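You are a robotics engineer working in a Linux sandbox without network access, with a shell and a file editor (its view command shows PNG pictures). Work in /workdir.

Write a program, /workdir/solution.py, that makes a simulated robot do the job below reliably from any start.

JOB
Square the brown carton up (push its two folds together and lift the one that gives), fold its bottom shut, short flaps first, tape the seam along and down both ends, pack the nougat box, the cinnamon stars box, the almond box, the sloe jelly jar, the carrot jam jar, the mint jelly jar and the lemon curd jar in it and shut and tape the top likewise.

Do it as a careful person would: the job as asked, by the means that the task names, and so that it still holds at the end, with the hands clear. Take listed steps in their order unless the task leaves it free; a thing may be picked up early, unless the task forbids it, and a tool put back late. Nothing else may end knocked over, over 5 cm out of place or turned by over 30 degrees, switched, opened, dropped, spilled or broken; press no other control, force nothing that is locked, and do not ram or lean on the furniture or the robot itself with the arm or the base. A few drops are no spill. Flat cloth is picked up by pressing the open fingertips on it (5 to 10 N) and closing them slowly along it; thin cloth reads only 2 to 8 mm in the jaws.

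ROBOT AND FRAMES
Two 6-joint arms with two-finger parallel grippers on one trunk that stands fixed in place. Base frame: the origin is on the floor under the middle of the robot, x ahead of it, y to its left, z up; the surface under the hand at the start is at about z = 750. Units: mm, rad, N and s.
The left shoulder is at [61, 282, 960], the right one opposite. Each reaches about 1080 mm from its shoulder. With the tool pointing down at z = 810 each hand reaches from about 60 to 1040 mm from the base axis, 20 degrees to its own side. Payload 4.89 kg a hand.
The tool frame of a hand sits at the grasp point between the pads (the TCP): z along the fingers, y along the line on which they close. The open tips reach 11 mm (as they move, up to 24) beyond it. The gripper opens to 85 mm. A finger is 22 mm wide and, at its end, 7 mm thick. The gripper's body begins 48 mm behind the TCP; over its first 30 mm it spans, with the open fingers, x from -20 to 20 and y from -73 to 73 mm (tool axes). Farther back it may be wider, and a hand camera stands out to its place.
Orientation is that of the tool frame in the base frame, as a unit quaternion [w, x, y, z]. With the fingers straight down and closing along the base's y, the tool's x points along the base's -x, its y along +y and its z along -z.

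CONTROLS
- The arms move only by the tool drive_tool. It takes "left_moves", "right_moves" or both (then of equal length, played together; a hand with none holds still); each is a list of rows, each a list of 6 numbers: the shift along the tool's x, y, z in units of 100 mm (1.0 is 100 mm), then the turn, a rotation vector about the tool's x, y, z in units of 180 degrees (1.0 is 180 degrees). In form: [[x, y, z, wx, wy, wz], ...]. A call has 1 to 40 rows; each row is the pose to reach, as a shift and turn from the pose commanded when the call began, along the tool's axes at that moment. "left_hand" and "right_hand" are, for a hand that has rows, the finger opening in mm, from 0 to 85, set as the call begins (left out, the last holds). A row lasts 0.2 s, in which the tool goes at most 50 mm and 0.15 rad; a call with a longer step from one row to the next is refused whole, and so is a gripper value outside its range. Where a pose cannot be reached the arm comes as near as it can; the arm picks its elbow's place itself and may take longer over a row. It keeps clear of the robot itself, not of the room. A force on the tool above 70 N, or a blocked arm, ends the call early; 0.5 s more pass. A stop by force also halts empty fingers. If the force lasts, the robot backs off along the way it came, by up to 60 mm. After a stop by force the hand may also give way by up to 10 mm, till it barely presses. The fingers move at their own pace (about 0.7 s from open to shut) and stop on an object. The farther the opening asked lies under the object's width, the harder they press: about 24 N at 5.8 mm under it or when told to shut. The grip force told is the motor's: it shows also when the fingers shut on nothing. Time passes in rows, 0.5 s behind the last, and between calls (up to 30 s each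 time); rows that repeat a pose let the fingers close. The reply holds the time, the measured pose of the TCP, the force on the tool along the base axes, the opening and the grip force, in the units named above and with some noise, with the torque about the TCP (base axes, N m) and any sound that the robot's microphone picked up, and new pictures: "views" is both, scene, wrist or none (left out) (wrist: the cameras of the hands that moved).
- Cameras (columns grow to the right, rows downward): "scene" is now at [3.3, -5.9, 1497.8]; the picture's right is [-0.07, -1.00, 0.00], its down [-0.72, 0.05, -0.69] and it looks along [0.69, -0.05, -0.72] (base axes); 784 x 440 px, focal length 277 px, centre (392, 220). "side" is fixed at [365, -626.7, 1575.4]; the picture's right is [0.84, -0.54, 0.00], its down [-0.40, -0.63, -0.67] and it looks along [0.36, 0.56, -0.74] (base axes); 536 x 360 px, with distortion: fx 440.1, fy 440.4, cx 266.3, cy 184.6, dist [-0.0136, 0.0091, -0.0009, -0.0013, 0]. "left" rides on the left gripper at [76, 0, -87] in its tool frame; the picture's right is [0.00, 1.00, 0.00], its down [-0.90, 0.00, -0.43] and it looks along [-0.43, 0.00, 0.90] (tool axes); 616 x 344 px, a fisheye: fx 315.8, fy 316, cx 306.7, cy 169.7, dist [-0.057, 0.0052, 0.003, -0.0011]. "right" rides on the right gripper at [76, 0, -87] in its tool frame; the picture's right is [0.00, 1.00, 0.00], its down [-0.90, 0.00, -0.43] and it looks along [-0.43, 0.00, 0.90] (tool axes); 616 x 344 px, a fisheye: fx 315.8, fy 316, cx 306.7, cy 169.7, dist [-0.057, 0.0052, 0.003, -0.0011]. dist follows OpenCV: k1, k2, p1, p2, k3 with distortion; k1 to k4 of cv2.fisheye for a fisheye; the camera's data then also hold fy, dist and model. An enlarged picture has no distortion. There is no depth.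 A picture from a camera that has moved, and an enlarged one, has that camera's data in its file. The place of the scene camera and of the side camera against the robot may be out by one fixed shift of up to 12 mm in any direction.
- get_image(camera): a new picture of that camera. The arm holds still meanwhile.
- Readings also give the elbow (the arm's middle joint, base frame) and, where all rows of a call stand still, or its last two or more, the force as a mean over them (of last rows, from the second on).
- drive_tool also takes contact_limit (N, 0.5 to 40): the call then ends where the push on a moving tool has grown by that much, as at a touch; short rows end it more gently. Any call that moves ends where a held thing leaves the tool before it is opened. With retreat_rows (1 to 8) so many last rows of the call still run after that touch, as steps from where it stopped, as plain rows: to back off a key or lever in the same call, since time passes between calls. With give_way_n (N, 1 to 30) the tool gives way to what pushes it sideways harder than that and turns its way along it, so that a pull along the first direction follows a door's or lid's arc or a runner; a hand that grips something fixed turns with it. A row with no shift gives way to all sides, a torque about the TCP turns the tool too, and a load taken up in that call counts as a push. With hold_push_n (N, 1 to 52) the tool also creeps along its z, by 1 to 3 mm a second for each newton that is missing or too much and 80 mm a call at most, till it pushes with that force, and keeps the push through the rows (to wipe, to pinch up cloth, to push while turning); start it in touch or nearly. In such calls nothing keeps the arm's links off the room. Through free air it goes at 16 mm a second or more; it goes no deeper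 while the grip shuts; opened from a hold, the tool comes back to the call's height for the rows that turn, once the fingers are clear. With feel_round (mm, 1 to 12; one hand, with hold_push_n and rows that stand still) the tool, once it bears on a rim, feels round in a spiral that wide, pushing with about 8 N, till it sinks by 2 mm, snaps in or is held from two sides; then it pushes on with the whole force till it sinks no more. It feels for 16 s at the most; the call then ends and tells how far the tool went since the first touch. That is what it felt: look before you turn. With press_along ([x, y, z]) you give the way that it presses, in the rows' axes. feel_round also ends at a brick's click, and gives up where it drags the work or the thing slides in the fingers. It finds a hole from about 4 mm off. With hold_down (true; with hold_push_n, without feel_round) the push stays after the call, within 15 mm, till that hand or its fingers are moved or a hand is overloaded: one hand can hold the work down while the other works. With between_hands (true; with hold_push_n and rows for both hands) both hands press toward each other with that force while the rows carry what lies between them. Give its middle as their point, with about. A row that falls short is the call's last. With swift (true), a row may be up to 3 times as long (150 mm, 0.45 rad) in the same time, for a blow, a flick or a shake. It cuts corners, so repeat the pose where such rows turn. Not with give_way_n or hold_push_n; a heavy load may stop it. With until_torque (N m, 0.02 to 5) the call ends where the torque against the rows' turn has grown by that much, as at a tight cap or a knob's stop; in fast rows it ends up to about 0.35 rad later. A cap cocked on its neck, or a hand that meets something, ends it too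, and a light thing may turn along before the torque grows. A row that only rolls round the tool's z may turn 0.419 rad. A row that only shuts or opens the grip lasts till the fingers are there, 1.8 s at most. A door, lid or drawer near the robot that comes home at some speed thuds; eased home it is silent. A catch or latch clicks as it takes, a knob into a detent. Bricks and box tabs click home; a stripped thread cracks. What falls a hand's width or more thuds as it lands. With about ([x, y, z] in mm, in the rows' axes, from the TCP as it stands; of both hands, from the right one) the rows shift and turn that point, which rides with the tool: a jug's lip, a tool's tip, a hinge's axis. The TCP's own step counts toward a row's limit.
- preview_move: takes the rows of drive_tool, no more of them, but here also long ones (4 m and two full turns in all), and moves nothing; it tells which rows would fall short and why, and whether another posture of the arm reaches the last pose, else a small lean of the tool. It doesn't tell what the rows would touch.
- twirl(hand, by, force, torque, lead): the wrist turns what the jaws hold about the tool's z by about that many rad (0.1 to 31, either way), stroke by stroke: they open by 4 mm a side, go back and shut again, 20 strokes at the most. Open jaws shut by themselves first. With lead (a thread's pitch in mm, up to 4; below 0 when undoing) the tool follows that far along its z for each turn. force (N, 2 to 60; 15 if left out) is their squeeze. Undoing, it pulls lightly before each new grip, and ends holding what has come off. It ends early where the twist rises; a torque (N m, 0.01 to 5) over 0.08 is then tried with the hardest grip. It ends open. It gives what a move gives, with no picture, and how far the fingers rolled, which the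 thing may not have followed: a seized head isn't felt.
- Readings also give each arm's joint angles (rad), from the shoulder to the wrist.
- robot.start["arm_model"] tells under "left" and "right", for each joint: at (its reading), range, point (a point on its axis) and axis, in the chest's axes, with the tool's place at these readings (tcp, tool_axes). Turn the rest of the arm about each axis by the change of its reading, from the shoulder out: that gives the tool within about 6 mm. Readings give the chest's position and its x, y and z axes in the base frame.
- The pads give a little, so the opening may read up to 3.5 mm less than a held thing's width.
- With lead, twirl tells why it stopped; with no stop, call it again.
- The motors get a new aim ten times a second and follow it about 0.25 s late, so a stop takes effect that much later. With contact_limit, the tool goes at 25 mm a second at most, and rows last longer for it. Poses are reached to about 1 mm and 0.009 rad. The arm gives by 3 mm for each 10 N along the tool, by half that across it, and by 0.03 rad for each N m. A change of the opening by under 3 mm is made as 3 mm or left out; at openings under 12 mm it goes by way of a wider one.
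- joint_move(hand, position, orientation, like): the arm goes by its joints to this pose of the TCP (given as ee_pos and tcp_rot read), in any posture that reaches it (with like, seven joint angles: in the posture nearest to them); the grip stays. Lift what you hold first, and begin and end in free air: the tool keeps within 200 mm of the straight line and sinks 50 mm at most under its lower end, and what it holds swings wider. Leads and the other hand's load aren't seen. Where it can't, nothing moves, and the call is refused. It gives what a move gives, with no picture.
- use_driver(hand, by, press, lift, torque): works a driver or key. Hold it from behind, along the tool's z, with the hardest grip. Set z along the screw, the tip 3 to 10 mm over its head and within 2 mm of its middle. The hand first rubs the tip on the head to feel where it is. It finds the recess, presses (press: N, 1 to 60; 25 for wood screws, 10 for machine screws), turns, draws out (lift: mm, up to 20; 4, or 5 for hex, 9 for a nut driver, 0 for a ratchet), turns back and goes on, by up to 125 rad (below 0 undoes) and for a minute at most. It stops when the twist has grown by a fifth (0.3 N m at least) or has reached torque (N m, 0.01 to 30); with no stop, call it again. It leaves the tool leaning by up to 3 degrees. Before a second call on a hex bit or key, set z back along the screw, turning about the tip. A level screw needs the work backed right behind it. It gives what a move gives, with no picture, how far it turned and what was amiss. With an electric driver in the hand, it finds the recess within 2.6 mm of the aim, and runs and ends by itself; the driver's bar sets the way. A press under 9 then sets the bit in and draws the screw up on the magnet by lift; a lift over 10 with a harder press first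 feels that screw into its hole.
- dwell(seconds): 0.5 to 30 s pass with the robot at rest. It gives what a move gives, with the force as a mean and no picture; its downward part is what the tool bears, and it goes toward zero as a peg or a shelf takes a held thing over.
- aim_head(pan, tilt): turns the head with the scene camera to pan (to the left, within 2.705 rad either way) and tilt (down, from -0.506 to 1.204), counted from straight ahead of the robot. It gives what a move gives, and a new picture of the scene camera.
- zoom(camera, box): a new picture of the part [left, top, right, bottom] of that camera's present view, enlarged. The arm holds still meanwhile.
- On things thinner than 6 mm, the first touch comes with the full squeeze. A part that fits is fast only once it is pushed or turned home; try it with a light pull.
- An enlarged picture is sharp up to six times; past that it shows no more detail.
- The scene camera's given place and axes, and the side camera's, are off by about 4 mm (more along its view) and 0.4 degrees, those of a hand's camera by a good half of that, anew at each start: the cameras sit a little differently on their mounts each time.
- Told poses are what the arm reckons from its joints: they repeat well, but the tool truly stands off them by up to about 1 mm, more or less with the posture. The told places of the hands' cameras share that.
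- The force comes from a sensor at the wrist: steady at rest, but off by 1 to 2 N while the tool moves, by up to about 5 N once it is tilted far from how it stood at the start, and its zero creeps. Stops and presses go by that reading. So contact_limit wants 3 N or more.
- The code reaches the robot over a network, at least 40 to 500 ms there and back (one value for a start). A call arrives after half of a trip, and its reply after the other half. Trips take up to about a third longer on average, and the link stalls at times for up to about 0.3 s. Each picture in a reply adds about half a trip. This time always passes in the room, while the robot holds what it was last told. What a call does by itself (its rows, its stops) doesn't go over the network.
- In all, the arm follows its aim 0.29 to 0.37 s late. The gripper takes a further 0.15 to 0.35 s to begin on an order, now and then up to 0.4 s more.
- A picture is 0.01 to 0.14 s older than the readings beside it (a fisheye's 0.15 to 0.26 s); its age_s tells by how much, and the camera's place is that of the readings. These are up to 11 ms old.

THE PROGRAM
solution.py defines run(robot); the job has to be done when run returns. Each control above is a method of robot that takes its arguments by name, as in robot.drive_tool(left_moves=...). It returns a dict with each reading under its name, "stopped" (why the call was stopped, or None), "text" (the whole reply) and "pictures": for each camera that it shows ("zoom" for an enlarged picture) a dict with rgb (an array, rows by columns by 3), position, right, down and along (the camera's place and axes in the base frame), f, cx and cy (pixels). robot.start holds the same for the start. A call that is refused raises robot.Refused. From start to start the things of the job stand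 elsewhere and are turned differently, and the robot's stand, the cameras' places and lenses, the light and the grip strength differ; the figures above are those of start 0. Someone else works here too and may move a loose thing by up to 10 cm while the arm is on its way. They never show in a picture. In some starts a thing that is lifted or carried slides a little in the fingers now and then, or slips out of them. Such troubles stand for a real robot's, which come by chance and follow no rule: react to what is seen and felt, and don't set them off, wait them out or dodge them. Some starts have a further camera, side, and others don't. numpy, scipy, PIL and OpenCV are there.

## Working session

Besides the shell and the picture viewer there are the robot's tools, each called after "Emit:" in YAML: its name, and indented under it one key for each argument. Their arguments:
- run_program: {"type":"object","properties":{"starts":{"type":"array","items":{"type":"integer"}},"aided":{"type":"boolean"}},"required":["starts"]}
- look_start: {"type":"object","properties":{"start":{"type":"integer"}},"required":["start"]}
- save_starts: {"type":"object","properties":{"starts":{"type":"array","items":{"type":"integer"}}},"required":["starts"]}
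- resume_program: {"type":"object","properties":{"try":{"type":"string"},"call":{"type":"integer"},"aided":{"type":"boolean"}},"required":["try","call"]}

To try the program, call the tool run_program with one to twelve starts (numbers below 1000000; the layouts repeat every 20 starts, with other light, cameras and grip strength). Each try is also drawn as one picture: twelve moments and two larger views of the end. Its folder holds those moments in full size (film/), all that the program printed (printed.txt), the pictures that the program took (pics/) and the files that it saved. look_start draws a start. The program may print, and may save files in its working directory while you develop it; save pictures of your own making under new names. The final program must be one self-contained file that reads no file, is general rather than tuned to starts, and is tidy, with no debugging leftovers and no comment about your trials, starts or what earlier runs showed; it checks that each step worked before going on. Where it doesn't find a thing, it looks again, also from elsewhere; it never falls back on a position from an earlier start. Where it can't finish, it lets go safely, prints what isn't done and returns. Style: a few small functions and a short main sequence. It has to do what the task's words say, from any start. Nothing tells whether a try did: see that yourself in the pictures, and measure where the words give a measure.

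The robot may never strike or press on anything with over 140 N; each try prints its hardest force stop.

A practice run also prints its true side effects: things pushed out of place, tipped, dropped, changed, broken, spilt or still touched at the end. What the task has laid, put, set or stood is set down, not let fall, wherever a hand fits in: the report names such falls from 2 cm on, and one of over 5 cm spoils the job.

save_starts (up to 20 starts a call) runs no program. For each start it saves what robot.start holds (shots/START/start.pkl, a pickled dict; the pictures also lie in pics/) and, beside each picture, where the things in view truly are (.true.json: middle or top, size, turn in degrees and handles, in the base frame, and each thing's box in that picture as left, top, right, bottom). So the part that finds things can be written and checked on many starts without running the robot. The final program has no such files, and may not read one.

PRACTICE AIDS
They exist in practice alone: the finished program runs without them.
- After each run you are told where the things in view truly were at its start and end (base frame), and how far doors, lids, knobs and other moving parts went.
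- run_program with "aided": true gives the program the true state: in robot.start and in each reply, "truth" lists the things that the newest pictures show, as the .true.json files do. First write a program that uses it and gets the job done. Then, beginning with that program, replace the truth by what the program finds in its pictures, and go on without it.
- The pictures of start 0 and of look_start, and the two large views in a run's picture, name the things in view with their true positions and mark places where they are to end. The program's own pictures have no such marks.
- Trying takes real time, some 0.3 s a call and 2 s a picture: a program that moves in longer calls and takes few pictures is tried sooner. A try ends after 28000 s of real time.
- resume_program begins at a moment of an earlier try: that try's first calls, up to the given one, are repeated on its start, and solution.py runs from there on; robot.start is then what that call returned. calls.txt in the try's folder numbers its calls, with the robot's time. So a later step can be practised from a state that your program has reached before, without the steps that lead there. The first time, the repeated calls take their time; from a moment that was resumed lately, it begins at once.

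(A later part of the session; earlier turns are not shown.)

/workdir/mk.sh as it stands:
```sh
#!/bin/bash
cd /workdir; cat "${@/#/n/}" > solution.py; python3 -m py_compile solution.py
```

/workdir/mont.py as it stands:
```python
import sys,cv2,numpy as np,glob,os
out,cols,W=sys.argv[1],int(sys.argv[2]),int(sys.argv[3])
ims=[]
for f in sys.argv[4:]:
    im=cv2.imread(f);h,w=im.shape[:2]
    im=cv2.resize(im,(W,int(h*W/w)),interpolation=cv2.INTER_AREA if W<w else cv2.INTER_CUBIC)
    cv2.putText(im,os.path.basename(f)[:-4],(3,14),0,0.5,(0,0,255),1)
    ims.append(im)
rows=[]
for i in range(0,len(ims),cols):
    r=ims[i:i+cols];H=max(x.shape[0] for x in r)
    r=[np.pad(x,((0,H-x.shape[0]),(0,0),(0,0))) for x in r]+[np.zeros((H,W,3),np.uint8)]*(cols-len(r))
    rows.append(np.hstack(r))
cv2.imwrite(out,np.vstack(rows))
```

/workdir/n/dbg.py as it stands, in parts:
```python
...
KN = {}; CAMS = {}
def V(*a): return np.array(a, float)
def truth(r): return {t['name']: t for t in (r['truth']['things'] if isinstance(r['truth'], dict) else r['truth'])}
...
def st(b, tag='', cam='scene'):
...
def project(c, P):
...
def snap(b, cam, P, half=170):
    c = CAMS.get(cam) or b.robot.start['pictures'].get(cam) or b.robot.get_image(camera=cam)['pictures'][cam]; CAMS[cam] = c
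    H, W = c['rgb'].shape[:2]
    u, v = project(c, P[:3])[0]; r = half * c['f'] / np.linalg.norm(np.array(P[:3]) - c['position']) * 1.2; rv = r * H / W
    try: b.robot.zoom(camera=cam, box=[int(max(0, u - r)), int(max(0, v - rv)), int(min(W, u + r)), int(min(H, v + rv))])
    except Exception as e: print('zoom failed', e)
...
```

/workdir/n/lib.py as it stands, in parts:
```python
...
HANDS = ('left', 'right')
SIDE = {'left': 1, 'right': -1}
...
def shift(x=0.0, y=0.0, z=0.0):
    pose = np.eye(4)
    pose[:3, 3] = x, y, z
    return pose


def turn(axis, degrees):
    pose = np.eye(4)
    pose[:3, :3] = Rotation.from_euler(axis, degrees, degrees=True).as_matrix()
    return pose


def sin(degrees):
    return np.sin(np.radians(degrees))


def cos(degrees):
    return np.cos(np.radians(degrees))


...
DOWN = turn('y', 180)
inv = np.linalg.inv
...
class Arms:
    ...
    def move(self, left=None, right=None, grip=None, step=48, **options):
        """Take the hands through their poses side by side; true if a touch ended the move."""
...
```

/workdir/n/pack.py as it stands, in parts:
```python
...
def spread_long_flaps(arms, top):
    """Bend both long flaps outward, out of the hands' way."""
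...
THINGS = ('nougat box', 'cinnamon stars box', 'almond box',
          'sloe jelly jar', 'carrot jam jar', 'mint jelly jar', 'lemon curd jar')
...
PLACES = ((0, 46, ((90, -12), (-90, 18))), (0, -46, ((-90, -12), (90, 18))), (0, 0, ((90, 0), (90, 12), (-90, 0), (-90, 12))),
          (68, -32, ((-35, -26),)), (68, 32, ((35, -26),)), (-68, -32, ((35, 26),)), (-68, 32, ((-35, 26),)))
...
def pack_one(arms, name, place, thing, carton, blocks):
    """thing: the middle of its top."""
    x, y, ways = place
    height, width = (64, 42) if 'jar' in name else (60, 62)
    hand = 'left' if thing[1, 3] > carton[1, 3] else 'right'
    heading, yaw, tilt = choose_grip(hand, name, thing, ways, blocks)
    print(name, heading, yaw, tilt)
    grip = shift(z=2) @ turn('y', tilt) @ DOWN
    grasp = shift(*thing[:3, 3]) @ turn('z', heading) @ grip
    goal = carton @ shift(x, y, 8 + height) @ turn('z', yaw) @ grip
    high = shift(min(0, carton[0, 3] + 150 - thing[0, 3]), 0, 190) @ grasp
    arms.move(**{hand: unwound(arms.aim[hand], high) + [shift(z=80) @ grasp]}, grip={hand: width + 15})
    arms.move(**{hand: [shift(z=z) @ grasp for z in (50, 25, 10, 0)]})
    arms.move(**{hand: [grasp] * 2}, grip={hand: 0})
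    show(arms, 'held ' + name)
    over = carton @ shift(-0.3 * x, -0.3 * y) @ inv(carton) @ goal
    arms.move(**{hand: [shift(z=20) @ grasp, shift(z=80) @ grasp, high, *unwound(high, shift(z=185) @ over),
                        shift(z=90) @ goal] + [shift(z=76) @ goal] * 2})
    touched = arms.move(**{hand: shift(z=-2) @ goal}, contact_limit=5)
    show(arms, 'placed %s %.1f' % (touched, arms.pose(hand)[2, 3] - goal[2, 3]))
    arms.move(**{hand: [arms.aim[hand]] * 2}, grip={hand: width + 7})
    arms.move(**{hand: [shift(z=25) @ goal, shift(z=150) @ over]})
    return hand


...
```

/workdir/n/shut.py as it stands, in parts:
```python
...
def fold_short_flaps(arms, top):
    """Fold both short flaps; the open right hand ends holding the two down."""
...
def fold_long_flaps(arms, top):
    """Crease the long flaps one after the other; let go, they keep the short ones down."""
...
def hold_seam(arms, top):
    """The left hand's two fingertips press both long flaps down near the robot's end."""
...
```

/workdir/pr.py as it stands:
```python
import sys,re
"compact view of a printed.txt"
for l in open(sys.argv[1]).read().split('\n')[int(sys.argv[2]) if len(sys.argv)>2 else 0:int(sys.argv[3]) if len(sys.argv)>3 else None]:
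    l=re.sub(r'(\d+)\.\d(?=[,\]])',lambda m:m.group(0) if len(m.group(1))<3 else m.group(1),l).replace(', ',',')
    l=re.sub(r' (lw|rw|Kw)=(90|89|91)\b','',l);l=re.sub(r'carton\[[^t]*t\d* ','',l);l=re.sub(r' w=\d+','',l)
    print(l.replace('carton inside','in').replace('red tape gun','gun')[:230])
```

```bash
cd /workdir && cat shots/14/pics/*scene*.true.json | python3 -c "
import json,sys
d=json.load(sys.stdin)
for t in (d['things'] if isinstance(d,dict) else d): print(t)
"; cat fake.py
```

```text
{'name': 'brown carton', 'centre': [649.0, 102.0, 764.0], 'size': [210.0, 96.0, 4.0], 'yaw': -90.0, 'tilt': 0, 'foot_top_z': [762.0, 765.0]}
{'name': 'nougat box', 'centre': [612.0, -365.0, 792.0], 'size': [62.0, 34.0, 60.0], 'yaw': 34.0, 'tilt': 0, 'foot_top_z': [762.0, 822.0], 'box': [500, 218, 529, 249]}
{'name': 'brown carton inside', 'top': [607.0, 102.0, 838.0], 'size': [198.0, 133.0], 'yaw': -90.0}
{'name': 'cinnamon stars box', 'centre': [745.0, -366.0, 792.0], 'size': [62.0, 34.0, 60.0], 'yaw': -90.0, 'tilt': 0, 'foot_top_z': [762.0, 822.0], 'box': [489, 191, 516, 212]}
{'name': 'almond box', 'centre': [811.0, -367.0, 792.0], 'size': [62.0, 34.0, 60.0], 'yaw': -90.0, 'tilt': 0, 'foot_top_z': [762.0, 822.0], 'box': [485, 177, 510, 198]}
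{'name': 'sloe jelly jar', 'centre': [827.0, 370.0, 794.0], 'size': [50.0, 49.0, 64.0], 'yaw': 162.0, 'tilt': 0, 'foot_top_z': [762.0, 826.0], 'box': [260, 178, 280, 201]}
{'name': 'carrot jam jar', 'centre': [615.0, 295.0, 794.0], 'size': [50.0, 49.0, 64.0], 'yaw': -74.0, 'tilt': 0, 'foot_top_z': [762.0, 826.0], 'box': [269, 225, 292, 251]}
{'name': 'mint jelly jar', 'centre': [539.0, 282.0, 794.0], 'size': [50.0, 49.0, 64.0], 'yaw': 78.0, 'tilt': 0, 'foot_top_z': [762.0, 826.0], 'box': [268, 247, 292, 275]}
{'name': 'lemon curd jar', 'centre': [718.0, 270.0, 794.0], 'size': [50.0, 49.0, 64.0], 'yaw': -20.0, 'tilt': 0, 'foot_top_z': [762.0, 826.0], 'box': [286, 200, 306, 225]}
{'name': 'red tape gun', 'centre': [651.0, -240.0, 791.0], 'size': [307.0, 125.0, 58.0], 'yaw': 3.0, 'tilt': 0, 'foot_top_z': [762.0, 820.0], 'handles': [[558.0, -261.0, 791.0]], 'box': [443, 183, 493, 270]}
{'name': 'brown carton right bottom flap', 'centre': [567.0, -76.0, 766.0], 'handles': [[539.0, -52.0, 765.0]], 'moves': 'turns', 'axis': [0.0, 1.0, -0.03], 'pivot': [604.0, -76.0, 766.0], 'now': -0.0, 'shut_open': [90.0, 0.0]}
{'name': 'brown carton left wall', 'centre': [649.0, 134.0, 770.0], 'moves': 'turns', 'axis': [-1.0, 0.0, 0.0], 'pivot': [649.0, 62.0, 771.0], 'now': 2.0, 'shut_open': [90.0, 0.0], 'box': [313, 221, 365, 247]}
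{'name': 'brown carton left top flap', 'centre': [730.0, 134.0, 770.0], 'handles': [[759.0, 134.0, 770.0]], 'moves': 'turns', 'axis': [0.0, 1.0, -0.03], 'pivot': [693.0, 134.0, 770.0], 'now': 0.0, 'shut_open': [90.0, 0.0], 'box': [318, 205, 365, 224]}
{'name': 'brown carton back bottom flap', 'centre': [563.0, -43.0, 773.0], 'handles': [[535.0, -77.0, 773.0]], 'moves': 'turns', 'axis': [0.0, -1.0, 0.0], 'pivot': [600.0, -43.0, 773.0], 'now': 0.0, 'shut_open': [90.0, 0.0], 'box': [365, 243, 440, 267]}
{'name': 'brown carton right wall', 'centre': [648.0, -76.0, 766.0], 'moves': 'turns', 'axis': [-1.0, 0.0, 0.0], 'pivot': [649.0, -3.0, 765.0], 'now': 2.0, 'shut_open': [90.0, 0.0]}
{'name': 'brown carton left bottom flap', 'centre': [568.0, 135.0, 770.0], 'handles': [[539.0, 111.0, 771.0]], 'moves': 'turns', 'axis': [0.0, -1.0, 0.03], 'pivot': [605.0, 134.0, 770.0], 'now': 0.0, 'shut_open': [90.0, 0.0], 'box': [311, 244, 363, 268]}
"kinematic dry run of solution.py: checks row limits, reach and clearances, no physics"
import sys,pickle,json,runpy
exec(open('/workdir/off.py').read())
class Refused(Exception): pass
class Fake:
    Refused=Refused
    def __init__(s,n):
        s.start=pickle.load(open(f'/workdir/shots/{n}/start.pkl','rb'));T={}
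        for c in('scene','left','right','side'):
            for t in json.load(open(f'/workdir/shots/{n}/pics/000_{c}.true.json'))['things']: T[t['name']]=t
        s.T=T;s.o=o=V(*T['brown carton inside']['top'])-V(613,137,838)
        s.start['truth']=list(T.values());s.arm=ARM
        s.q={h:Arm(s.start,h).at.copy() for h in s.arm};s.P={h:(np.array(s.start[h+'_ee_pos']),q2R(s.start[h+'_tcp_rot'])) for h in s.arm}
        s.t=0;s.n=0;s.w={h:85 for h in s.arm};s.hook=None;s.verbose=False
        s.obs={k:(V(*t['centre']),V(*t['size'])/2*(V(.9,.9,1) if 'jar' in k else 1),t['yaw']) for k,t in T.items() if 'jar' in k or 'box' in k}
        s.obs.update(board=(V(665,20,756)+o,V(180,420,6),0),leaflet=(V(955,20,880)+o,V(60,210,135),0),leaffoot=(V(955,20,790)+o,V(97,210,40),0),table=(V(855,20,735)+o,V(400,900,15),0),trunk=(V(50,0,770),V(110,520,30),0),mast=(V(-10,0,1200),V(25,25,400),0),roll=(V(695,-191,791)+o,V(50,50,29),0))
    def reply(s):
        r=dict(s.start);r['time']=s.t;s.n+=1
        for h in s.arm:
            r[h+'_ee_pos']=s.P[h][0].round(1).tolist();r[h+'_tcp_rot']=R2q(s.P[h][1]);r[h+'_gripper_width']=s.w[h]
            q=s.q[h];r[h+'_joint angles']=[q[0],q[1],0,*q[2:]]
        if s.hook: s.hook(s,r)
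        return r
    def drive_tool(s,**k):
        P0=dict(s.P);n=len(k.get('left_moves') or k['right_moves']);assert n<=40;bad={};near={};T=0
        lim=3 if k.get('swift') else 1
        for i in range(n):
            dt=.2
            for h in s.arm:
                if h+'_moves' not in k: continue
                assert len(k[h+'_moves'])==n
                m=np.array(k[h+'_moves'][i]);p=P0[h][0]+P0[h][1]@m[:3]*100;R=P0[h][1]@Rot.from_rotvec(m[3:]*np.pi).as_matrix()
                w=Rot.from_matrix(s.P[h][1].T@R).as_rotvec();d=np.linalg.norm(p-s.P[h][0])
                if 'contact_limit' in k: dt=max(dt,d/25)
                if d>50*lim or (np.linalg.norm(w)>.15*lim and not(np.hypot(*w[:2])<1e-3 and abs(w[2])<.419)): print('  !! ROW TOO LONG call',s.n+1,h,i,d,np.linalg.norm(w))
                s.P[h]=(p,R);q0=s.q[h];(q,ok),=s.arm[h].track([(p,R)],q0);s.q[h]=q
                if not ok or abs(np.sin(q[4]))<.25 or q[2]<.45 or q[2]>2.8 or abs(q[5])>2.93 or np.abs(q-q0).max()>.6: bad[h]=(i,bool(ok),q)
                w1=k.get(h+'_hand',s.w[h]);s.w[h]+=np.clip(w1-s.w[h],-25,25)*(i>0)
            T+=dt
            L={h:np.vstack([body(h,s.q[h])[:-7],hand(*s.P[h],s.w[h])]) for h in s.arm}
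            G={'arms':gap(L['left'],L['right'])-4}
            for h in L:
                for nm,ob in s.obs.items(): G[h[0]+'-'+nm]=boxgap(L[h][7:],*ob)+(6 if nm=='board' else 0)
            for nm,g in G.items():
                if g<8 and g<near.get(nm,(99,))[0]: near[nm]=(round(g),i)
        for h in s.arm: s.w[h]=k.get(h+'_hand',s.w[h])
        if bad: print('  !! REACH call',s.n+1,bad)
        if near: print('  !! near call',s.n+1,near)
        s.t+=T+.8;return s.reply()
    def __getattr__(s,name):
        def f(**k): s.t+=k.get('seconds',.5);return s.reply()
        return f
if __name__=='__main__':
    F=Fake(int(sys.argv[1]))
    if len(sys.argv)>2: exec(sys.argv[2])
    runpy.run_path('/workdir/solution.py',{'FAKE':F})['run'](F);print('time',F.t,'calls',F.n)
```

```bash
cd /workdir && cat > n/x4.py <<'EOF'
def run(robot):
    arms = Arms(robot); KN.update(truth(robot.start))
    o = V(-6, -35, 0)
    try: rest(arms, o)
    except Failed as e:
        st(arms, 'FAILED ' + str(e)); snap(arms, 'side', V(600, 0, 880), 250)
def where(arms, guess, tag):
    st(arms, tag)
    if 'FAKE' in globals(): return guess
    t = KN['brown carton']; P = shift(*t['centre'][:2], 762) @ turn('z', (t['yaw'] + 90) % 180 - 90)
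    return min((P @ shift(y=s * 74.5) for s in (1, -1)), key=lambda Q: np.linalg.norm((Q - guess)[:3, 3]))
def rest(arms, o):
    O = shift(*o); spot = shift(max(605 + o[0], 530), 45 + o[1], 762); c = spot[:3, 3] + V(0, 0, 100)
    gun = O @ shift(802, -247, 791) @ turn('z', 3)
    for n, (x, y, a) in {'nougat box': (612, -365, 34), 'cinnamon stars box': (745, -366, -90), 'almond box': (811, -367, -90), 'sloe jelly jar': (827, 370, 0), 'carrot jam jar': (615, 295, 0), 'mint jelly jar': (539, 282, 0), 'lemon curd jar': (718, 270, 0)}.items():
        KN.setdefault(n, {'centre': [x, y, 792], 'yaw': a, 'tilt': 0})
    carton = where(arms, spot, 'over')
    spread_long_flaps(arms, carton @ shift(z=100)); carton = where(arms, spot, 'spread'); snap(arms, 'scene', c); snap(arms, 'side', c)
    park = {h: spot @ shift(0, 260 * SIDE[h], 290) @ turn('z', -45 * SIDE[h]) @ DOWN for h in HANDS}
    arms.move(*park.values())
    def top_of(name):
        t = FAKE.T[name] if 'FAKE' in globals() else KN[name]
        return shift(*t['centre'][:2], 826 if 'jar' in name else 822) @ turn('z', t['yaw'])
    for k, (name, place) in enumerate(zip(THINGS, PLACES)):
        blocks = [(top_of(n), (25, 25) if 'jar' in n else (31, 17)) for n in THINGS[k + 1:]]
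        blocks += [(carton @ shift(z=172), (109, 120)), (O @ shift(1000, 20, 1015), (95, 210)), (gun @ shift(-104, 61, 34), (50, 50))]
        hand = pack_one(arms, name, place, top_of(name), carton, blocks)
        if name in ('almond box', 'lemon curd jar'): arms.move(**{hand: park[hand]})
        carton = where(arms, spot, 'packed')
        if name in KN: print('    in carton', (inv(carton) @ [*KN[name]['centre'], 1])[:3].round(), KN[name]['yaw'], KN[name]['tilt'])
    snap(arms, 'scene', c); snap(arms, 'side', c)
    top = carton @ shift(z=100)
    fold_short_flaps(arms, top); top = where(arms, spot, 'shorts') @ shift(z=100)
    fold_long_flaps(arms, top); top = where(arms, spot, 'creased') @ shift(z=100)
    hold_seam(arms, top); st(arms, 'held'); snap(arms, 'side', c)
EOF
python3 - <<'EOF'
import re
s=open('/workdir/n/pack.py').read()
s=s.replace("""grip={hand: width + 15})
""","""grip={hand: width + 15})
    if 'FAKE' not in globals(): arms.robot.get_image(camera=hand)
""")
s=s.replace("""    arms.move(**{hand: [grasp] * 2}, grip={hand: 0})
""","""    arms.move(**{hand: [grasp] * 2}, grip={hand: 0})
    arms.carrying = hand
""")
s=s.replace("""    arms.move(**{hand: [arms.aim[hand]] * 2}, grip={hand: width + 7})
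""","""    arms.carrying = None
    arms.move(**{hand: [arms.aim[hand]] * 2}, grip={hand: width + 7})
""")
open('/workdir/n/pack.py','w').write(s)
EOF
./mk.sh lib.py dbg.py open.py shut.py pack.py x4.py && python3 -c "import ast;ast.parse(open('solution.py').read())"
```

```text
(no output)
```

Emit:
resume_program:
  try: "026_start14"
  call: 71
  aided: true

```text
start 14: the program ran to its end; ended at 322 s after 81 calls; force stops 1, the hardest at 91 N; side effects: pc jar3 is still touched; pc jar0 was dropped, not set down; picture: runs/028_start14/film.png
truly, at the start (base frame, mm): brown carton middle [649.0, 102.0, 764.0], turned -90.0 degrees; nougat box middle [612.0, -365.0, 792.0], turned 34.0 degrees; brown carton inside top [607.0, 102.0, 838.0], turned -90.0 degrees; cinnamon stars box middle [745.0, -366.0, 792.0], turned -90.0 degrees; almond box middle [811.0, -367.0, 792.0], turned -90.0 degrees; sloe jelly jar middle [827.0, 370.0, 794.0], turned 162.0 degrees; carrot jam jar middle [615.0, 295.0, 794.0], turned -74.0 degrees; mint jelly jar middle [539.0, 282.0, 794.0], turned 78.0 degrees; lemon curd jar middle [718.0, 270.0, 794.0], turned -20.0 degrees; red tape gun middle [651.0, -240.0, 791.0], turned 3.0 degrees; brown carton right bottom flap middle [567.0, -76.0, 766.0], turned to -0.0 degrees (shut 90.0, open 0.0); brown carton left wall middle [649.0, 134.0, 770.0], turned to 2.0 degrees (shut 90.0, open 0.0); brown carton left top flap middle [730.0, 134.0, 770.0], turned to 0.0 degrees (shut 90.0, open 0.0); brown carton back bottom flap middle [563.0, -43.0, 773.0], turned to 0.0 degrees (shut 90.0, open 0.0); brown carton right wall middle [648.0, -76.0, 766.0], turned to 2.0 degrees (shut 90.0, open 0.0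); brown carton left bottom flap middle [568.0, 135.0, 770.0], turned to 0.0 degrees (shut 90.0, open 0.0)
truly, at the end (base frame, mm): brown carton middle [593.0, -28.0, 812.0], turned 172.0 degrees; nougat box middle [615.0, 98.0, 795.0], turned -11.0 degrees; brown carton inside top [604.0, 45.0, 770.0], turned 172.0 degrees; cinnamon stars box middle [597.0, -6.0, 795.0], turned 172.0 degrees; almond box middle [605.0, 40.0, 795.0], turned -9.0 degrees; sloe jelly jar middle [663.0, -1.0, 794.0], turned -98.0 degrees; carrot jam jar middle [670.0, 84.0, 801.0], turned -91.0 degrees; mint jelly jar middle [530.0, 14.0, 801.0], turned 75.0 degrees; lemon curd jar middle [598.0, 14.0, 869.0], turned -79.0 degrees; brown carton front top flap middle [594.0, -26.0, 897.0], turned to 3.2 degrees (shut 90.0, open 0.0); brown carton left top flap middle [688.0, 34.0, 882.0], turned to 44.8 degrees (shut 90.0, open 0.0); brown carton back top flap middle [624.0, 138.0, 891.0], turned to -34.1 degrees (shut 90.0, open 0.0); brown carton back wall middle [621.0, 118.0, 812.0], turned to 87.4 degrees (shut 90.0, open 0.0); brown carton right top flap middle [490.0, 62.0, 891.0], turned to -19.2 degrees (shut 90.0, open 0.0); brown carton right wall middle [502.0, 60.0, 812.0], turned to 92.6 degrees (shut 90.0, open 0.0); brown carton back bottom flap middle [616.0, 81.0, 764.0], turned to 90.0 degrees (shut 90.0, open 0.0)
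truly, parts that move: brown carton right bottom flap turns from 90 (shut) to 0 (open) degrees: -0 at the start, -0 to 90 on the way, 89.7 at the end; brown carton left wall turns from 90 (shut) to 0 (open) degrees: 2 at the start, 2 to 89.9 on the way, 89.8 at the end; brown carton left top flap turns from 90 (shut) to 0 (open) degrees: 0 at the start, -0.7 to 77.3 on the way, 44.8 at the end; brown carton back bottom flap turns from 90 (shut) to 0 (open) degrees: 0 at the start, 0 to 90.3 on the way, 90 at the end; brown carton right wall turns from 90 (shut) to 0 (open) degrees: 2 at the start, 2 to 92.6 on the way, 92.6 at the end; brown carton left bottom flap turns from 90 (shut) to 0 (open) degrees: 0 at the start, 0 to 90 on the way, 89.6 at the end; brown carton front bottom flap turns from 90 (shut) to 0 (open) degrees: 90.3 at the start, 90 to 90.3 on the way, 90 at the end; brown carton back wall turns from 90 (shut) to 0 (open) degrees: 90.2 at the start, 87.4 to 90.2 on the way, 87.4 at the end
far along as th"]
packed t=262.0 w=1486 L [646.8, 30.0, 986.0] F[0.1, 0.4, -1.2] w52.1 | R [598.8, -249.8, 1051.9] F[-0.8, 0.0, -0.1] w69.2 | 
      carton[606, -62, 812] y180 t90 Ktf=-35 ftf=-34 lw=90 Kw=90 lbf=90 Kbf=90
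    in carton [ 42.  14. 192.] -69.0 13
mint jelly jar 30 35 26
held mint jelly jar t=269.2 w=1534 L [539.9, 282.3, 828.0] F[-0.6, 0.1, 0.6] w49.0 | R [598.7, -249.9, 1052.0] F[-0.1, 0.0, -0.3] w69.2 | 
placed True 2.6 t=277.6 w=1589 L [538.3, -19.2, 838.6] F[0.0, 0.1, -2.0] w49.0 | R [598.8, -249.7, 1051.9] F[0.2, 0.2, -0.2] w69.2 | ["stopped in row 2 (left hand): the force on the tool changed by as much as was asked; the commanded pose now lies on the row's line, as far along as th"]
packed t=281.1 w=1617 L [557.5, -10.1, 986.7] F[-0.4, -0.2, -0.8] w48.6 | R [598.8, -249.7, 1052.0] F[0.0, 0.1, -0.5] w69.2 | 
      carton[607, -62, 812] y-180 t90 ftf=-34 Ktf=-35 rw=90 Kw=90 rbf=90 fbf=90
    in carton [-71. -32.  39.] 86.0 0
lemon curd jar -30 -35 26
held lemon curd jar t=288.4 w=1661 L [718.6, 269.7, 829.5] F[0.1, 0.0, 0.0] w49.8 | R [598.8, -249.8, 1052.0] F[-0.8, 0.7, 0.1] w69.2 | 
placed True 3.2 t=296.7 w=1716 L [539.2, 44.9, 839.2] F[0.0, 0.1, -1.8] w49.8 | R [599.1, -249.7, 1051.9] F[-0.5, 0.0, 0.1] w69.2 | ["stopped in row 2 (left hand): the force on the tool changed by as much as was asked; the commanded pose now lies on the row's line, as far along as th"]
packed t=302.2 w=1747 L [598.4, 269.5, 1051.5] F[-0.1, -0.1, -1.9] w50.2 | R [599.3, -249.3, 1051.8] F[-0.4, 0.0, -0.4] w69.2 | 
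      carton[606, -61, 812] y180 t90 Ktf=-35 ftf=-34 red tape gun[651, -239, 791] y3.0 t0 Kw=90 Kbf=90 rw=90
    in carton [  1. 248. 254.] -35.0 13
shorts t=307.6 w=1795 L [532.8, 17.9, 884.1] F[-3.9, 0.8, 13.1] w49.8 | R [612.0, -19.0, 875.0] F[8.8, 4.4, 26.7] w86.6 | 
      carton[586, -73, 812] y174 t90 ltf=77 rtf=-19 ftf=-34 rw=90 Ktf=-35 lw=90 Kw=90 fbf=90
FAILED stopped in row 17 (right hand): the force on the tool passed its limit at 91 N (the readings are from after the stop); the commanded pose is now the measured one t=321.1 w=1925 L [599.3, 48.1, 887.4] F[-2.0, -1.0, 0.2] w49.8 | R [586.8, -53.5, 938.8] F[-2.9, 3.0, 2.5] w0.0 | ['stops so far: 1, the hardest at 91 N', 'stopped in row 17 (right hand): the force on the tool passed its limit at 91 N (the readings are from after the stop); the commanded pose is now the m']
      carton[593, -28, 812] y172 t90 carton inside[604, 45, 770] y172 t ftf=5 ltf=55 Ktf=-34 Kw=87 rtf=-19 rw=93 Kbf=90
```

```bash
cd /workdir && python3 pr.py runs/028_start14/printed.txt; ls runs/028_start14/pics | grep png | tr '\n' ' '
```

```text
over t=154.2 L [598,157,1001] F[0.0,-0.3,-0.4] w44.8 | R [598,-137,1002] F[-0.7,2.5,1.6] w44.8 | ['taken']
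      gun[651,-239,791] y3.0 t0 Kbf=90 fbf=90
spread t=159.1 L [597,113,1017] F[-0.1,0.4,-0.3] w0.0 | R [597,-93.5,1017] F[-0.4,1.6,-0.5] w0.0 | 
      Ktf=-35 ftf=-35 Kbf=90
nougat box -56.0 -90 18
held nougat box t=170.1 L [598,269,1052] F[0.0,-0.1,0.1] w0.0 | R [613,-365,824] F[-0.4,0.6,4.1] w58.1 | 
placed False -2.7 t=178.6 L [598,269,1052] F[0.3,0.0,0.0] w0.0 | R [598,56.0,829] F[0.2,2.0,-0.1] w58.1 | 
packed t=181.9 L [598,269,1052] F[0.4,0.0,-0.2] w0.0 | R [597,41.9,981] F[-0.8,1.6,0.1] w69.2 | 
      in[599,10,770] y180 t Ktf=-35 ftf=-35
    in carton [ 1. 48. 34.] 0.0 0
cinnamon stars box 0.0 -90 -12
held cinnamon stars box t=190.2 L [598,269,1052] F[0.1,0.1,0.2] w0.0 | R [745,-365,825] F[-0.5,-0.2,2.0] w58.1 | 
placed True -0.2 t=199.4 L [598,269,1052] F[0.2,0.0,0.0] w0.0 | R [598,-36.2,831] F[-0.2,-1.0,0.2] w58.1 | ["stopped in row 2 (right hand): the force on the tool changed by as much as was asked; the commanded pose now lies on the 
packed t=202.6 L [598,269,1052] F[0.1,0.3,0.0] w0.0 | R [597,-23.2,982] F[-0.7,-0.7,-0.8] w69.2 | 
      ftf=-35 Ktf=-35 fbf=90
    in carton [  0. -46.  34.] -180.0 0
almond box 0.0 90 0
held almond box t=210.5 L [598,270,1052] F[0.7,0.3,-0.4] w0.0 | R [811,-366,826] F[0.2,0.9,2.0] w58.1 | 
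placed True 4.8 t=219.5 L [598,270,1052] F[0.3,0.0,0.0] w0.0 | R [598,9.6,836] F[-0.7,-0.1,0.9] w58.1 | ["stopped in row 2 (right hand): the force on the tool changed by as much as was asked; the commanded pose now lies on the row
packed t=224.8 L [598,269,1052] F[0.1,-0.1,-0.1] w0.0 | R [598,-250,1052] F[-0.6,0.0,0.0] w69.2 | 
      ftf=-35 Ktf=-35 gun[651,-239,791] y3.0 t0 fbf=90 Kbf=90
    in carton [ 0.  0. 34.] 0.0 0
sloe jelly jar -30 -35 -26
held sloe jelly jar t=231.4 L [827,369,830] F[0.0,-0.4,0.9] w50.2 | R [598,-249,1051] F[-0.5,0.6,-0.3] w69.2 | 
placed True 1.4 t=240.5 L [666,-22.1,837] F[0.2,-0.3,0.5] w50.2 | R [598,-249,1052] F[-1.1,0.1,-0.5] w69.2 | ["stopped in row 2 (left hand): the force on the tool changed by as much as was asked; the commanded pose now lies on the
packed t=244.0 L [645,-13.0,985] F[0.4,-0.3,-1.3] w50.2 | R [598,-249,1052] F[-1.1,-0.1,-0.1] w69.2 | 
      ftf=-35 Ktf=-35 lbf=90 fbf=90
    in carton [ 48. -21. 187.] 156.0 1
carrot jam jar 30 35 -26
held carrot jam jar t=251.4 L [615,295,827] F[1.0,-0.4,0.9] w48.6 | R [598,-249,1051] F[-0.6,-0.3,-0.1] w69.2 | 
placed True 47.8 t=257.8 L [667,39.0,883] F[0.4,0.2,1.0] w48.6 | R [598,-249,1052] F[-0.1,-0.1,-0.2] w69.2 | ["stopped in row 1 (left hand): the force on the tool changed by as much as was asked; the commanded pose now lies on the
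packed t=262.0 L [646,30.0,986] F[0.1,0.4,-1.2] w52.1 | R [598,-249,1051] F[-0.8,0.0,-0.1] w69.2 | 
      Ktf=-35 ftf=-34 lbf=90 Kbf=90
    in carton [ 42.  14. 192.] -69.0 13
mint jelly jar 30 35 26
held mint jelly jar t=269.2 L [539,282,828] F[-0.6,0.1,0.6] w49.0 | R [598,-249,1052] F[-0.1,0.0,-0.3] w69.2 | 
placed True 2.6 t=277.6 L [538,-19.2,838] F[0.0,0.1,-2.0] w49.0 | R [598,-249,1051] F[0.2,0.2,-0.2] w69.2 | ["stopped in row 2 (left hand): the force on the tool changed by as much as was asked; the commanded pose now lies on the 
packed t=281.1 L [557,-10.1,986] F[-0.4,-0.2,-0.8] w48.6 | R [598,-249,1052] F[0.0,0.1,-0.5] w69.2 | 
      ftf=-34 Ktf=-35 rbf=90 fbf=90
    in carton [-71. -32.  39.] 86.0 0
lemon curd jar -30 -35 26
held lemon curd jar t=288.4 L [718,269,829] F[0.1,0.0,0.0] w49.8 | R [598,-249,1052] F[-0.8,0.7,0.1] w69.2 | 
placed True 3.2 t=296.7 L [539,44.9,839] F[0.0,0.1,-1.8] w49.8 | R [599,-249,1051] F[-0.5,0.0,0.1] w69.2 | ["stopped in row 2 (left hand): the force on the tool changed by as much as was asked; the commanded pose now lies on the r
packed t=302.2 L [598,269,1051] F[-0.1,-0.1,-1.9] w50.2 | R [599,-249,1051] F[-0.4,0.0,-0.4] w69.2 | 
      Ktf=-35 ftf=-34 gun[651,-239,791] y3.0 t0 Kbf=90
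    in carton [  1. 248. 254.] -35.0 13
shorts t=307.6 L [532,17.9,884] F[-3.9,0.8,13.1] w49.8 | R [612,-19.0,875] F[8.8,4.4,26.7] w86.6 | 
      ltf=77 rtf=-19 ftf=-34 Ktf=-35 fbf=90
FAILED stopped in row 17 (right hand): the force on the tool passed its limit at 91 N (the readings are from after the stop); the commanded pose is now the measured one t=321.1 L [599,48.1,887] F[-2.0,-1.0,0.2] w49.8 | R [586,-53.
      in[604,45,770] y172 t ftf=5 ltf=55 Ktf=-34 Kw=87 rtf=-19 rw=93 Kbf=90

094_scene.png 095_scene.png 097_scene.png 098_zoom.png 099_side.png 100_zoom.png 103_right.png 112_scene.png 114_right.png 122_scene.png 124_right.png 133_scene.png 135_left.png 143_scene.png 145_left.png 153_scene.png 155_left.png 163_scene.png 165_left.png 174_scene.png 175_zoom.png 176_zoom.png 178_scene.png 182_scene.png 183_zoom.png 
```

View /workdir/runs/028_start14/film.png

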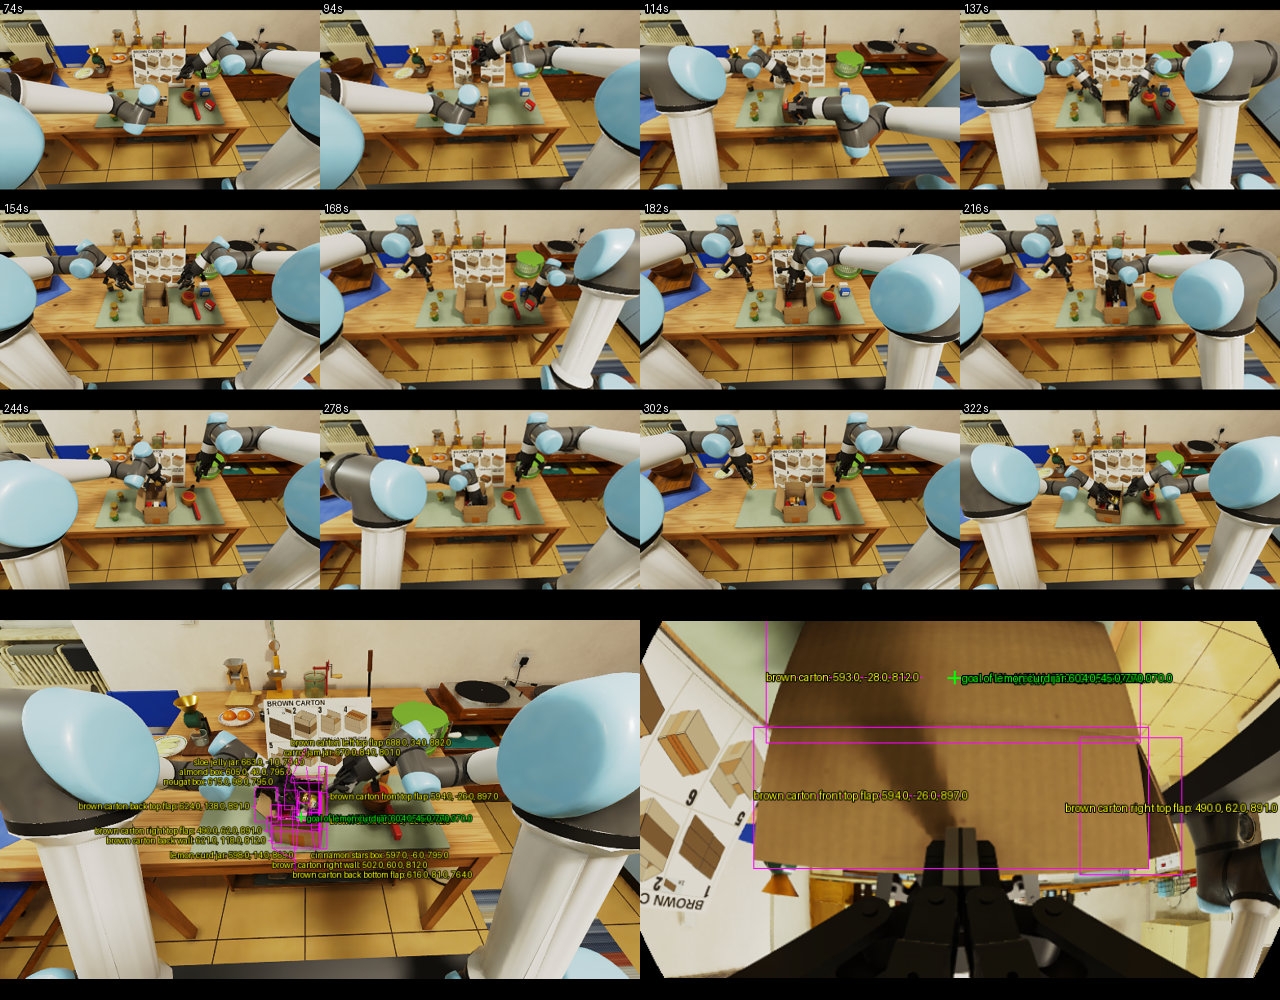

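```bash
cd /workdir && P=runs/028_start14/pics; python3 mont.py v/m.png 3 520 $P/098_zoom.png $P/103_right.png $P/114_right.png $P/135_left.png $P/145_left.png $P/155_left.png $P/165_left.png $P/175_zoom.png $P/176_zoom.png
```

```text
(no output)
```

View /workdir/v/m.png

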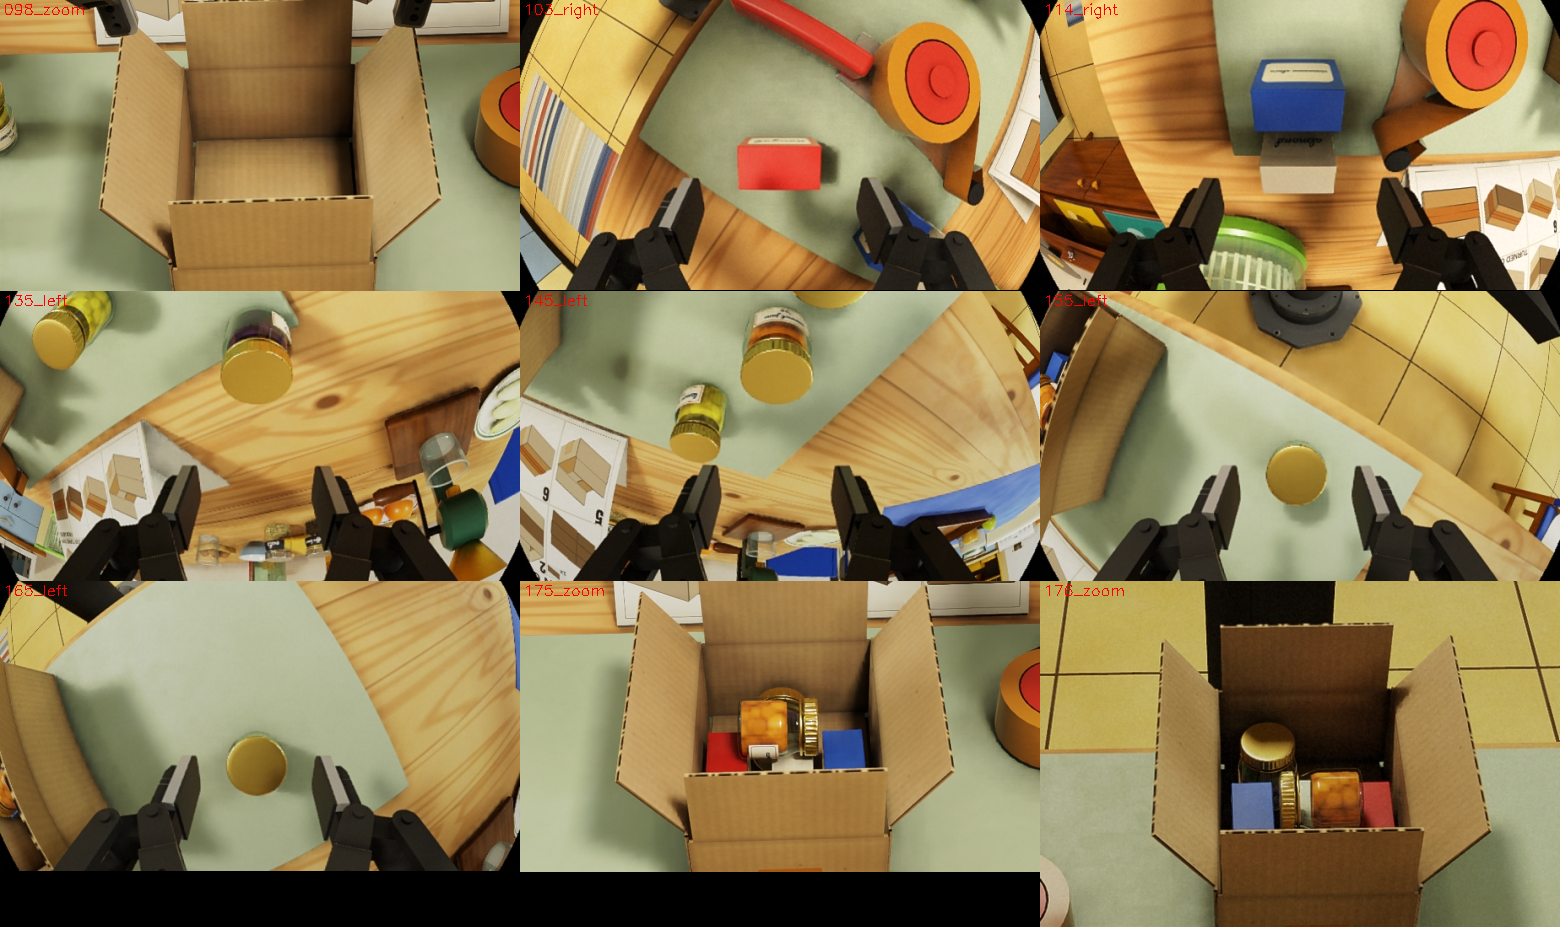

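```bash
cd /workdir && cat geo.py packopt.py | head -150; python3 - <<'EOF'
import cv2, numpy as np, json
from geo import *
for n,xy in (('155_left',(539,282)),('165_left',(718,270)),('145_left',(615,295)),('135_left',(827,370))):
    im=cv2.imread(f'runs/028_start14/pics/{n}.png'); c=json.load(open(f'runs/028_start14/pics/{n}.json'))
    print(n,{k:v for k,v in c.items()})
    exec(open('n/dbg.py').read())
    uv=project(c,[[*xy,826]])[0]
    big=cv2.resize(im,None,fx=4,fy=4,interpolation=cv2.INTER_CUBIC)
    for r,z,col in ((21,826,(255,0,0)),(25,826,(0,0,255)),(25,762,(0,255,0))):
        a=np.linspace(0,6.28,40); P=project(c,np.c_[xy[0]+r*np.cos(a),xy[1]+r*np.sin(a),z+0*a])
        for p in P: cv2.circle(big,tuple(((p+.5)*4).astype(int)),1,col,-1)
    u,v=(uv*4).astype(int); cv2.imwrite(f'v/l{n}.png',big[max(0,v-300):v+200,u-250:u+250])
EOF
python3 mont.py v/m.png 4 380 v/l1[3456]5_left.png
```

```text
import json,numpy as np,cv2
exec(open('/workdir/n/lib.py').read())
def cam(f): 
    c=json.load(open(f[:-4]+'.json' if f.endswith('png') else f)); return c
def ray(c,u,v):
    d=np.array(c['along'])+(u-c['cx'])/c['f']*np.array(c['right'])+(v-c['cy'])/c.get('fy',c['f'])*np.array(c['down']);return np.array(c['position']),d
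def hit(c,u,v,frame,axis,val):
    p,d=ray(c,u,v);F=inv(frame);p=(F@[*p,1])[:3];d=F[:3,:3]@d
    return (p+d*(val-p[axis])/d[axis]).round(1)
import sys,time
exec(open('/workdir/n/lib.py').read())
def hp(w):
    e=13*(w/85)**2;y=w/2;P=[]
    for s in(1,-1):
        for a in(-1,1):
            P+=[(11*a,s*(y+7),24-e),(11*a,s*(y+10),7-e),(11*a,s*(y+14),-13-e),(12*a,s*(y+21),-21-e*.6),(14*a,s*(y+28),-30-.3*e),(14*a,s*(62+13*w/85),-63-27*w/85)]
        P+=[(0,s*(y+7),24-e),(0,s*(y+10),7-e)]
    for s in(1,-1): P+=[(-58,14*s,-85),(-58,14*s,-126),(88.6,17*s,-81),(100.7,17*s,-106)]
    return np.array(P,np.float32)
H=[hp(40)]*3+[hp(48)]*4;ZT=[833]*3+[836]*4;TOP=[830]*3+[834]*4
LOW=[np.where(h[:,2]>-20)[0] for h in H]
BOX=np.array([(a,b) for a in(-31,-15,0,15,31) for b in(-17,17)]+[(-31,0),(31,0)],np.float32)
def sdbox(p,c,n,x,y):
    dx,dy=x-p[:,0:1],y-p[:,1:2];u=np.abs(c*dx+n*dy)-31;v=np.abs(c*dy-n*dx)-17
    return np.hypot(np.maximum(u,0),np.maximum(v,0))+np.minimum(np.maximum(u,v),0)
def terms(P,SL,SS):
    out=[];C=cos(P[:,:,2:3]);N=sin(P[:,:,2:3]);F=[]
    for k in range(7):
        p=P[:,k];c,n=C[:,k],N[:,k];h=H[k];ct,s=cos(p[:,3:4]),sin(p[:,3:4])
        x,z=-ct*h[:,0]-s*h[:,2],s*h[:,0]-ct*h[:,2]+ZT[k]
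        X,Y=c*x-n*h[:,1]+p[:,0:1],n*x+c*h[:,1]+p[:,1:2]
        w=np.minimum((105-np.abs(X)+np.maximum(z-858,0)*np.tan(np.radians(SS))),72.5-np.abs(Y)+np.maximum(z-862,0)*np.tan(np.radians(SL)))
        out.append(np.maximum(w,z-935).min(1))
        if k<3:
            fx,fy=c*BOX[:,0]-n*BOX[:,1]+p[:,0:1],n*BOX[:,0]+c*BOX[:,1]+p[:,1:2];F.append((fx,fy))
            out.append(np.minimum(105-np.abs(fx),72.5-np.abs(fy)).min(1))
        else: out.append(np.minimum(80-np.abs(p[:,0]),47.5-np.abs(p[:,1])))
        X,Y,z=X[:,LOW[k]],Y[:,LOW[k]],z[:,LOW[k]]
        for j in range(k):
            q=P[:,j]
            if j<3:
                d=sdbox(q,C[:,j],N[:,j],X,Y)
                g=sdbox(q,C[:,j],N[:,j],p[:,0:1],p[:,1:2])[:,0]-25 if k>=3 else np.minimum(sdbox(q,C[:,j],N[:,j],*F[k]).min(1),sdbox(p,c,n,*F[j]).min(1))
            else: d=np.hypot(X-q[:,0:1],Y-q[:,1:2])-22;g=np.hypot(*(p-q)[:,:2].T)-50
            out+=[np.maximum(d,z-TOP[j]).min(1)+1,g+1]
    return np.array(out).T
def cost(Vv,T,*a):
    P=Vv.reshape(-1,7,4).astype(np.float32);t=terms(P,*a);m=t.min(1)
    return T*np.log(np.exp(-(t-m[:,None])/T).sum(1))-m+np.maximum(np.abs(P[:,:,3])-TM,0).sum(1)
def solve(rng,*a):
    M=24
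    P=np.zeros((M,7,4))
    for m in range(M):
        spots=[np.array([(0,-42),(0,42),(0,0),(-66,-33),(-66,33),(66,-33),(66,33)],float),np.array([(-70,-34),(-70,34),(-15,36),(-15,-36),(25,0),(70,-36),(70,36)],float),np.array([(-72,0),(72,0),(0,0),(-38,-36),(-38,36),(38,-36),(38,36)],float),np.array([(-60,-35),(0,-35),(60,-35),(-70,33),(-23,33),(23,33),(70,33)],float)][rng.integers(4)]
        if rng.random()<.6: spots=spots[rng.permutation(7)]
        P[m,:,:2]=spots+rng.normal(0,4,(7,2))
        for k in range(7):
            P[m,k,2]=np.degrees(np.arctan2(*P[m,k,1::-1]))+rng.choice([0,180])+rng.normal(0,30);P[m,k,3]=-20*np.sign(cos(P[m,k,2])*P[m,k,0]+sin(P[m,k,2])*P[m,k,1])
    v=P.reshape(M,28);mom=0*v;sc=np.tile([1,1,2,1.5],7)
    for it in range(260):
        T=max(.5,5*.985**it);E=np.eye(28)*.2*sc
        c=cost(np.concatenate([v[:,None],v[:,None]+E],1),T,*a).reshape(M,29);g=(c[:,1:]-c[:,:1])/.2
        mom=.8*mom+g;v=v-mom*sc*T*.9
    m=terms(v.reshape(M,7,4),*a).min(1);i=m.argmax();return m[i],v[i]
TM=30
if __name__=='__main__':
    rng=np.random.default_rng(0)
    for a in eval(sys.argv[1]):
        t0=time.time();R=[];TM=a[2]
        while time.time()-t0<float(sys.argv[2]): R.append(solve(rng,*a[:2]))
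        for m,v in sorted(R,key=lambda e:-e[0])[:2]: print(a,len(R),round(m,1),v.reshape(7,4).round().astype(int).tolist(),flush=True)
155_left {'position': [512.8, 266.6, 1018.1], 'right': [-0.5005, 0.8657, -0.0038], 'down': [0.8658, 0.5004, -0.004], 'along': [-0.0016, -0.0053, -1.0], 'f': 315.8, 'cx': 306.7, 'cy': 169.7, 'fy': 316.0, 'dist': [-0.057, 0.0052, 0.003, -0.0011], 'model': 'fisheye', 'age_s': 0.211}
165_left {'position': [691.7, 283.7, 1020.2], 'right': [0.4999, 0.866, 0.0012], 'down': [0.866, -0.4999, -0.0056], 'along': [-0.0044, 0.0039, -1.0], 'f': 315.8, 'cx': 306.7, 'cy': 169.7, 'fy': 316.0, 'dist': [-0.057, 0.0052, 0.003, -0.0011], 'model': 'fisheye', 'age_s': 0.21}
145_left {'position': [523.3, 241.5, 952.6], 'right': [-0.4964, 0.8681, 0.0021], 'down': [0.539, 0.3064, 0.7845], 'along': [0.6804, 0.3907, -0.62], 'f': 315.8, 'cx': 306.7, 'cy': 169.7, 'fy': 316.0, 'dist': [-0.057, 0.0052, 0.003, -0.0011], 'model': 'fisheye', 'age_s': 0.211}
135_left {'position': [735.7, 422.9, 953.6], 'right': [0.5037, 0.8639, -0.0], 'down': [0.5356, -0.3123, 0.7847], 'along': [0.6778, -0.3953, -0.6199], 'f': 315.8, 'cx': 306.7, 'cy': 169.7, 'fy': 316.0, 'dist': [-0.057, 0.0052, 0.003, -0.0011], 'model': 'fisheye', 'age_s': 0.206}
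```

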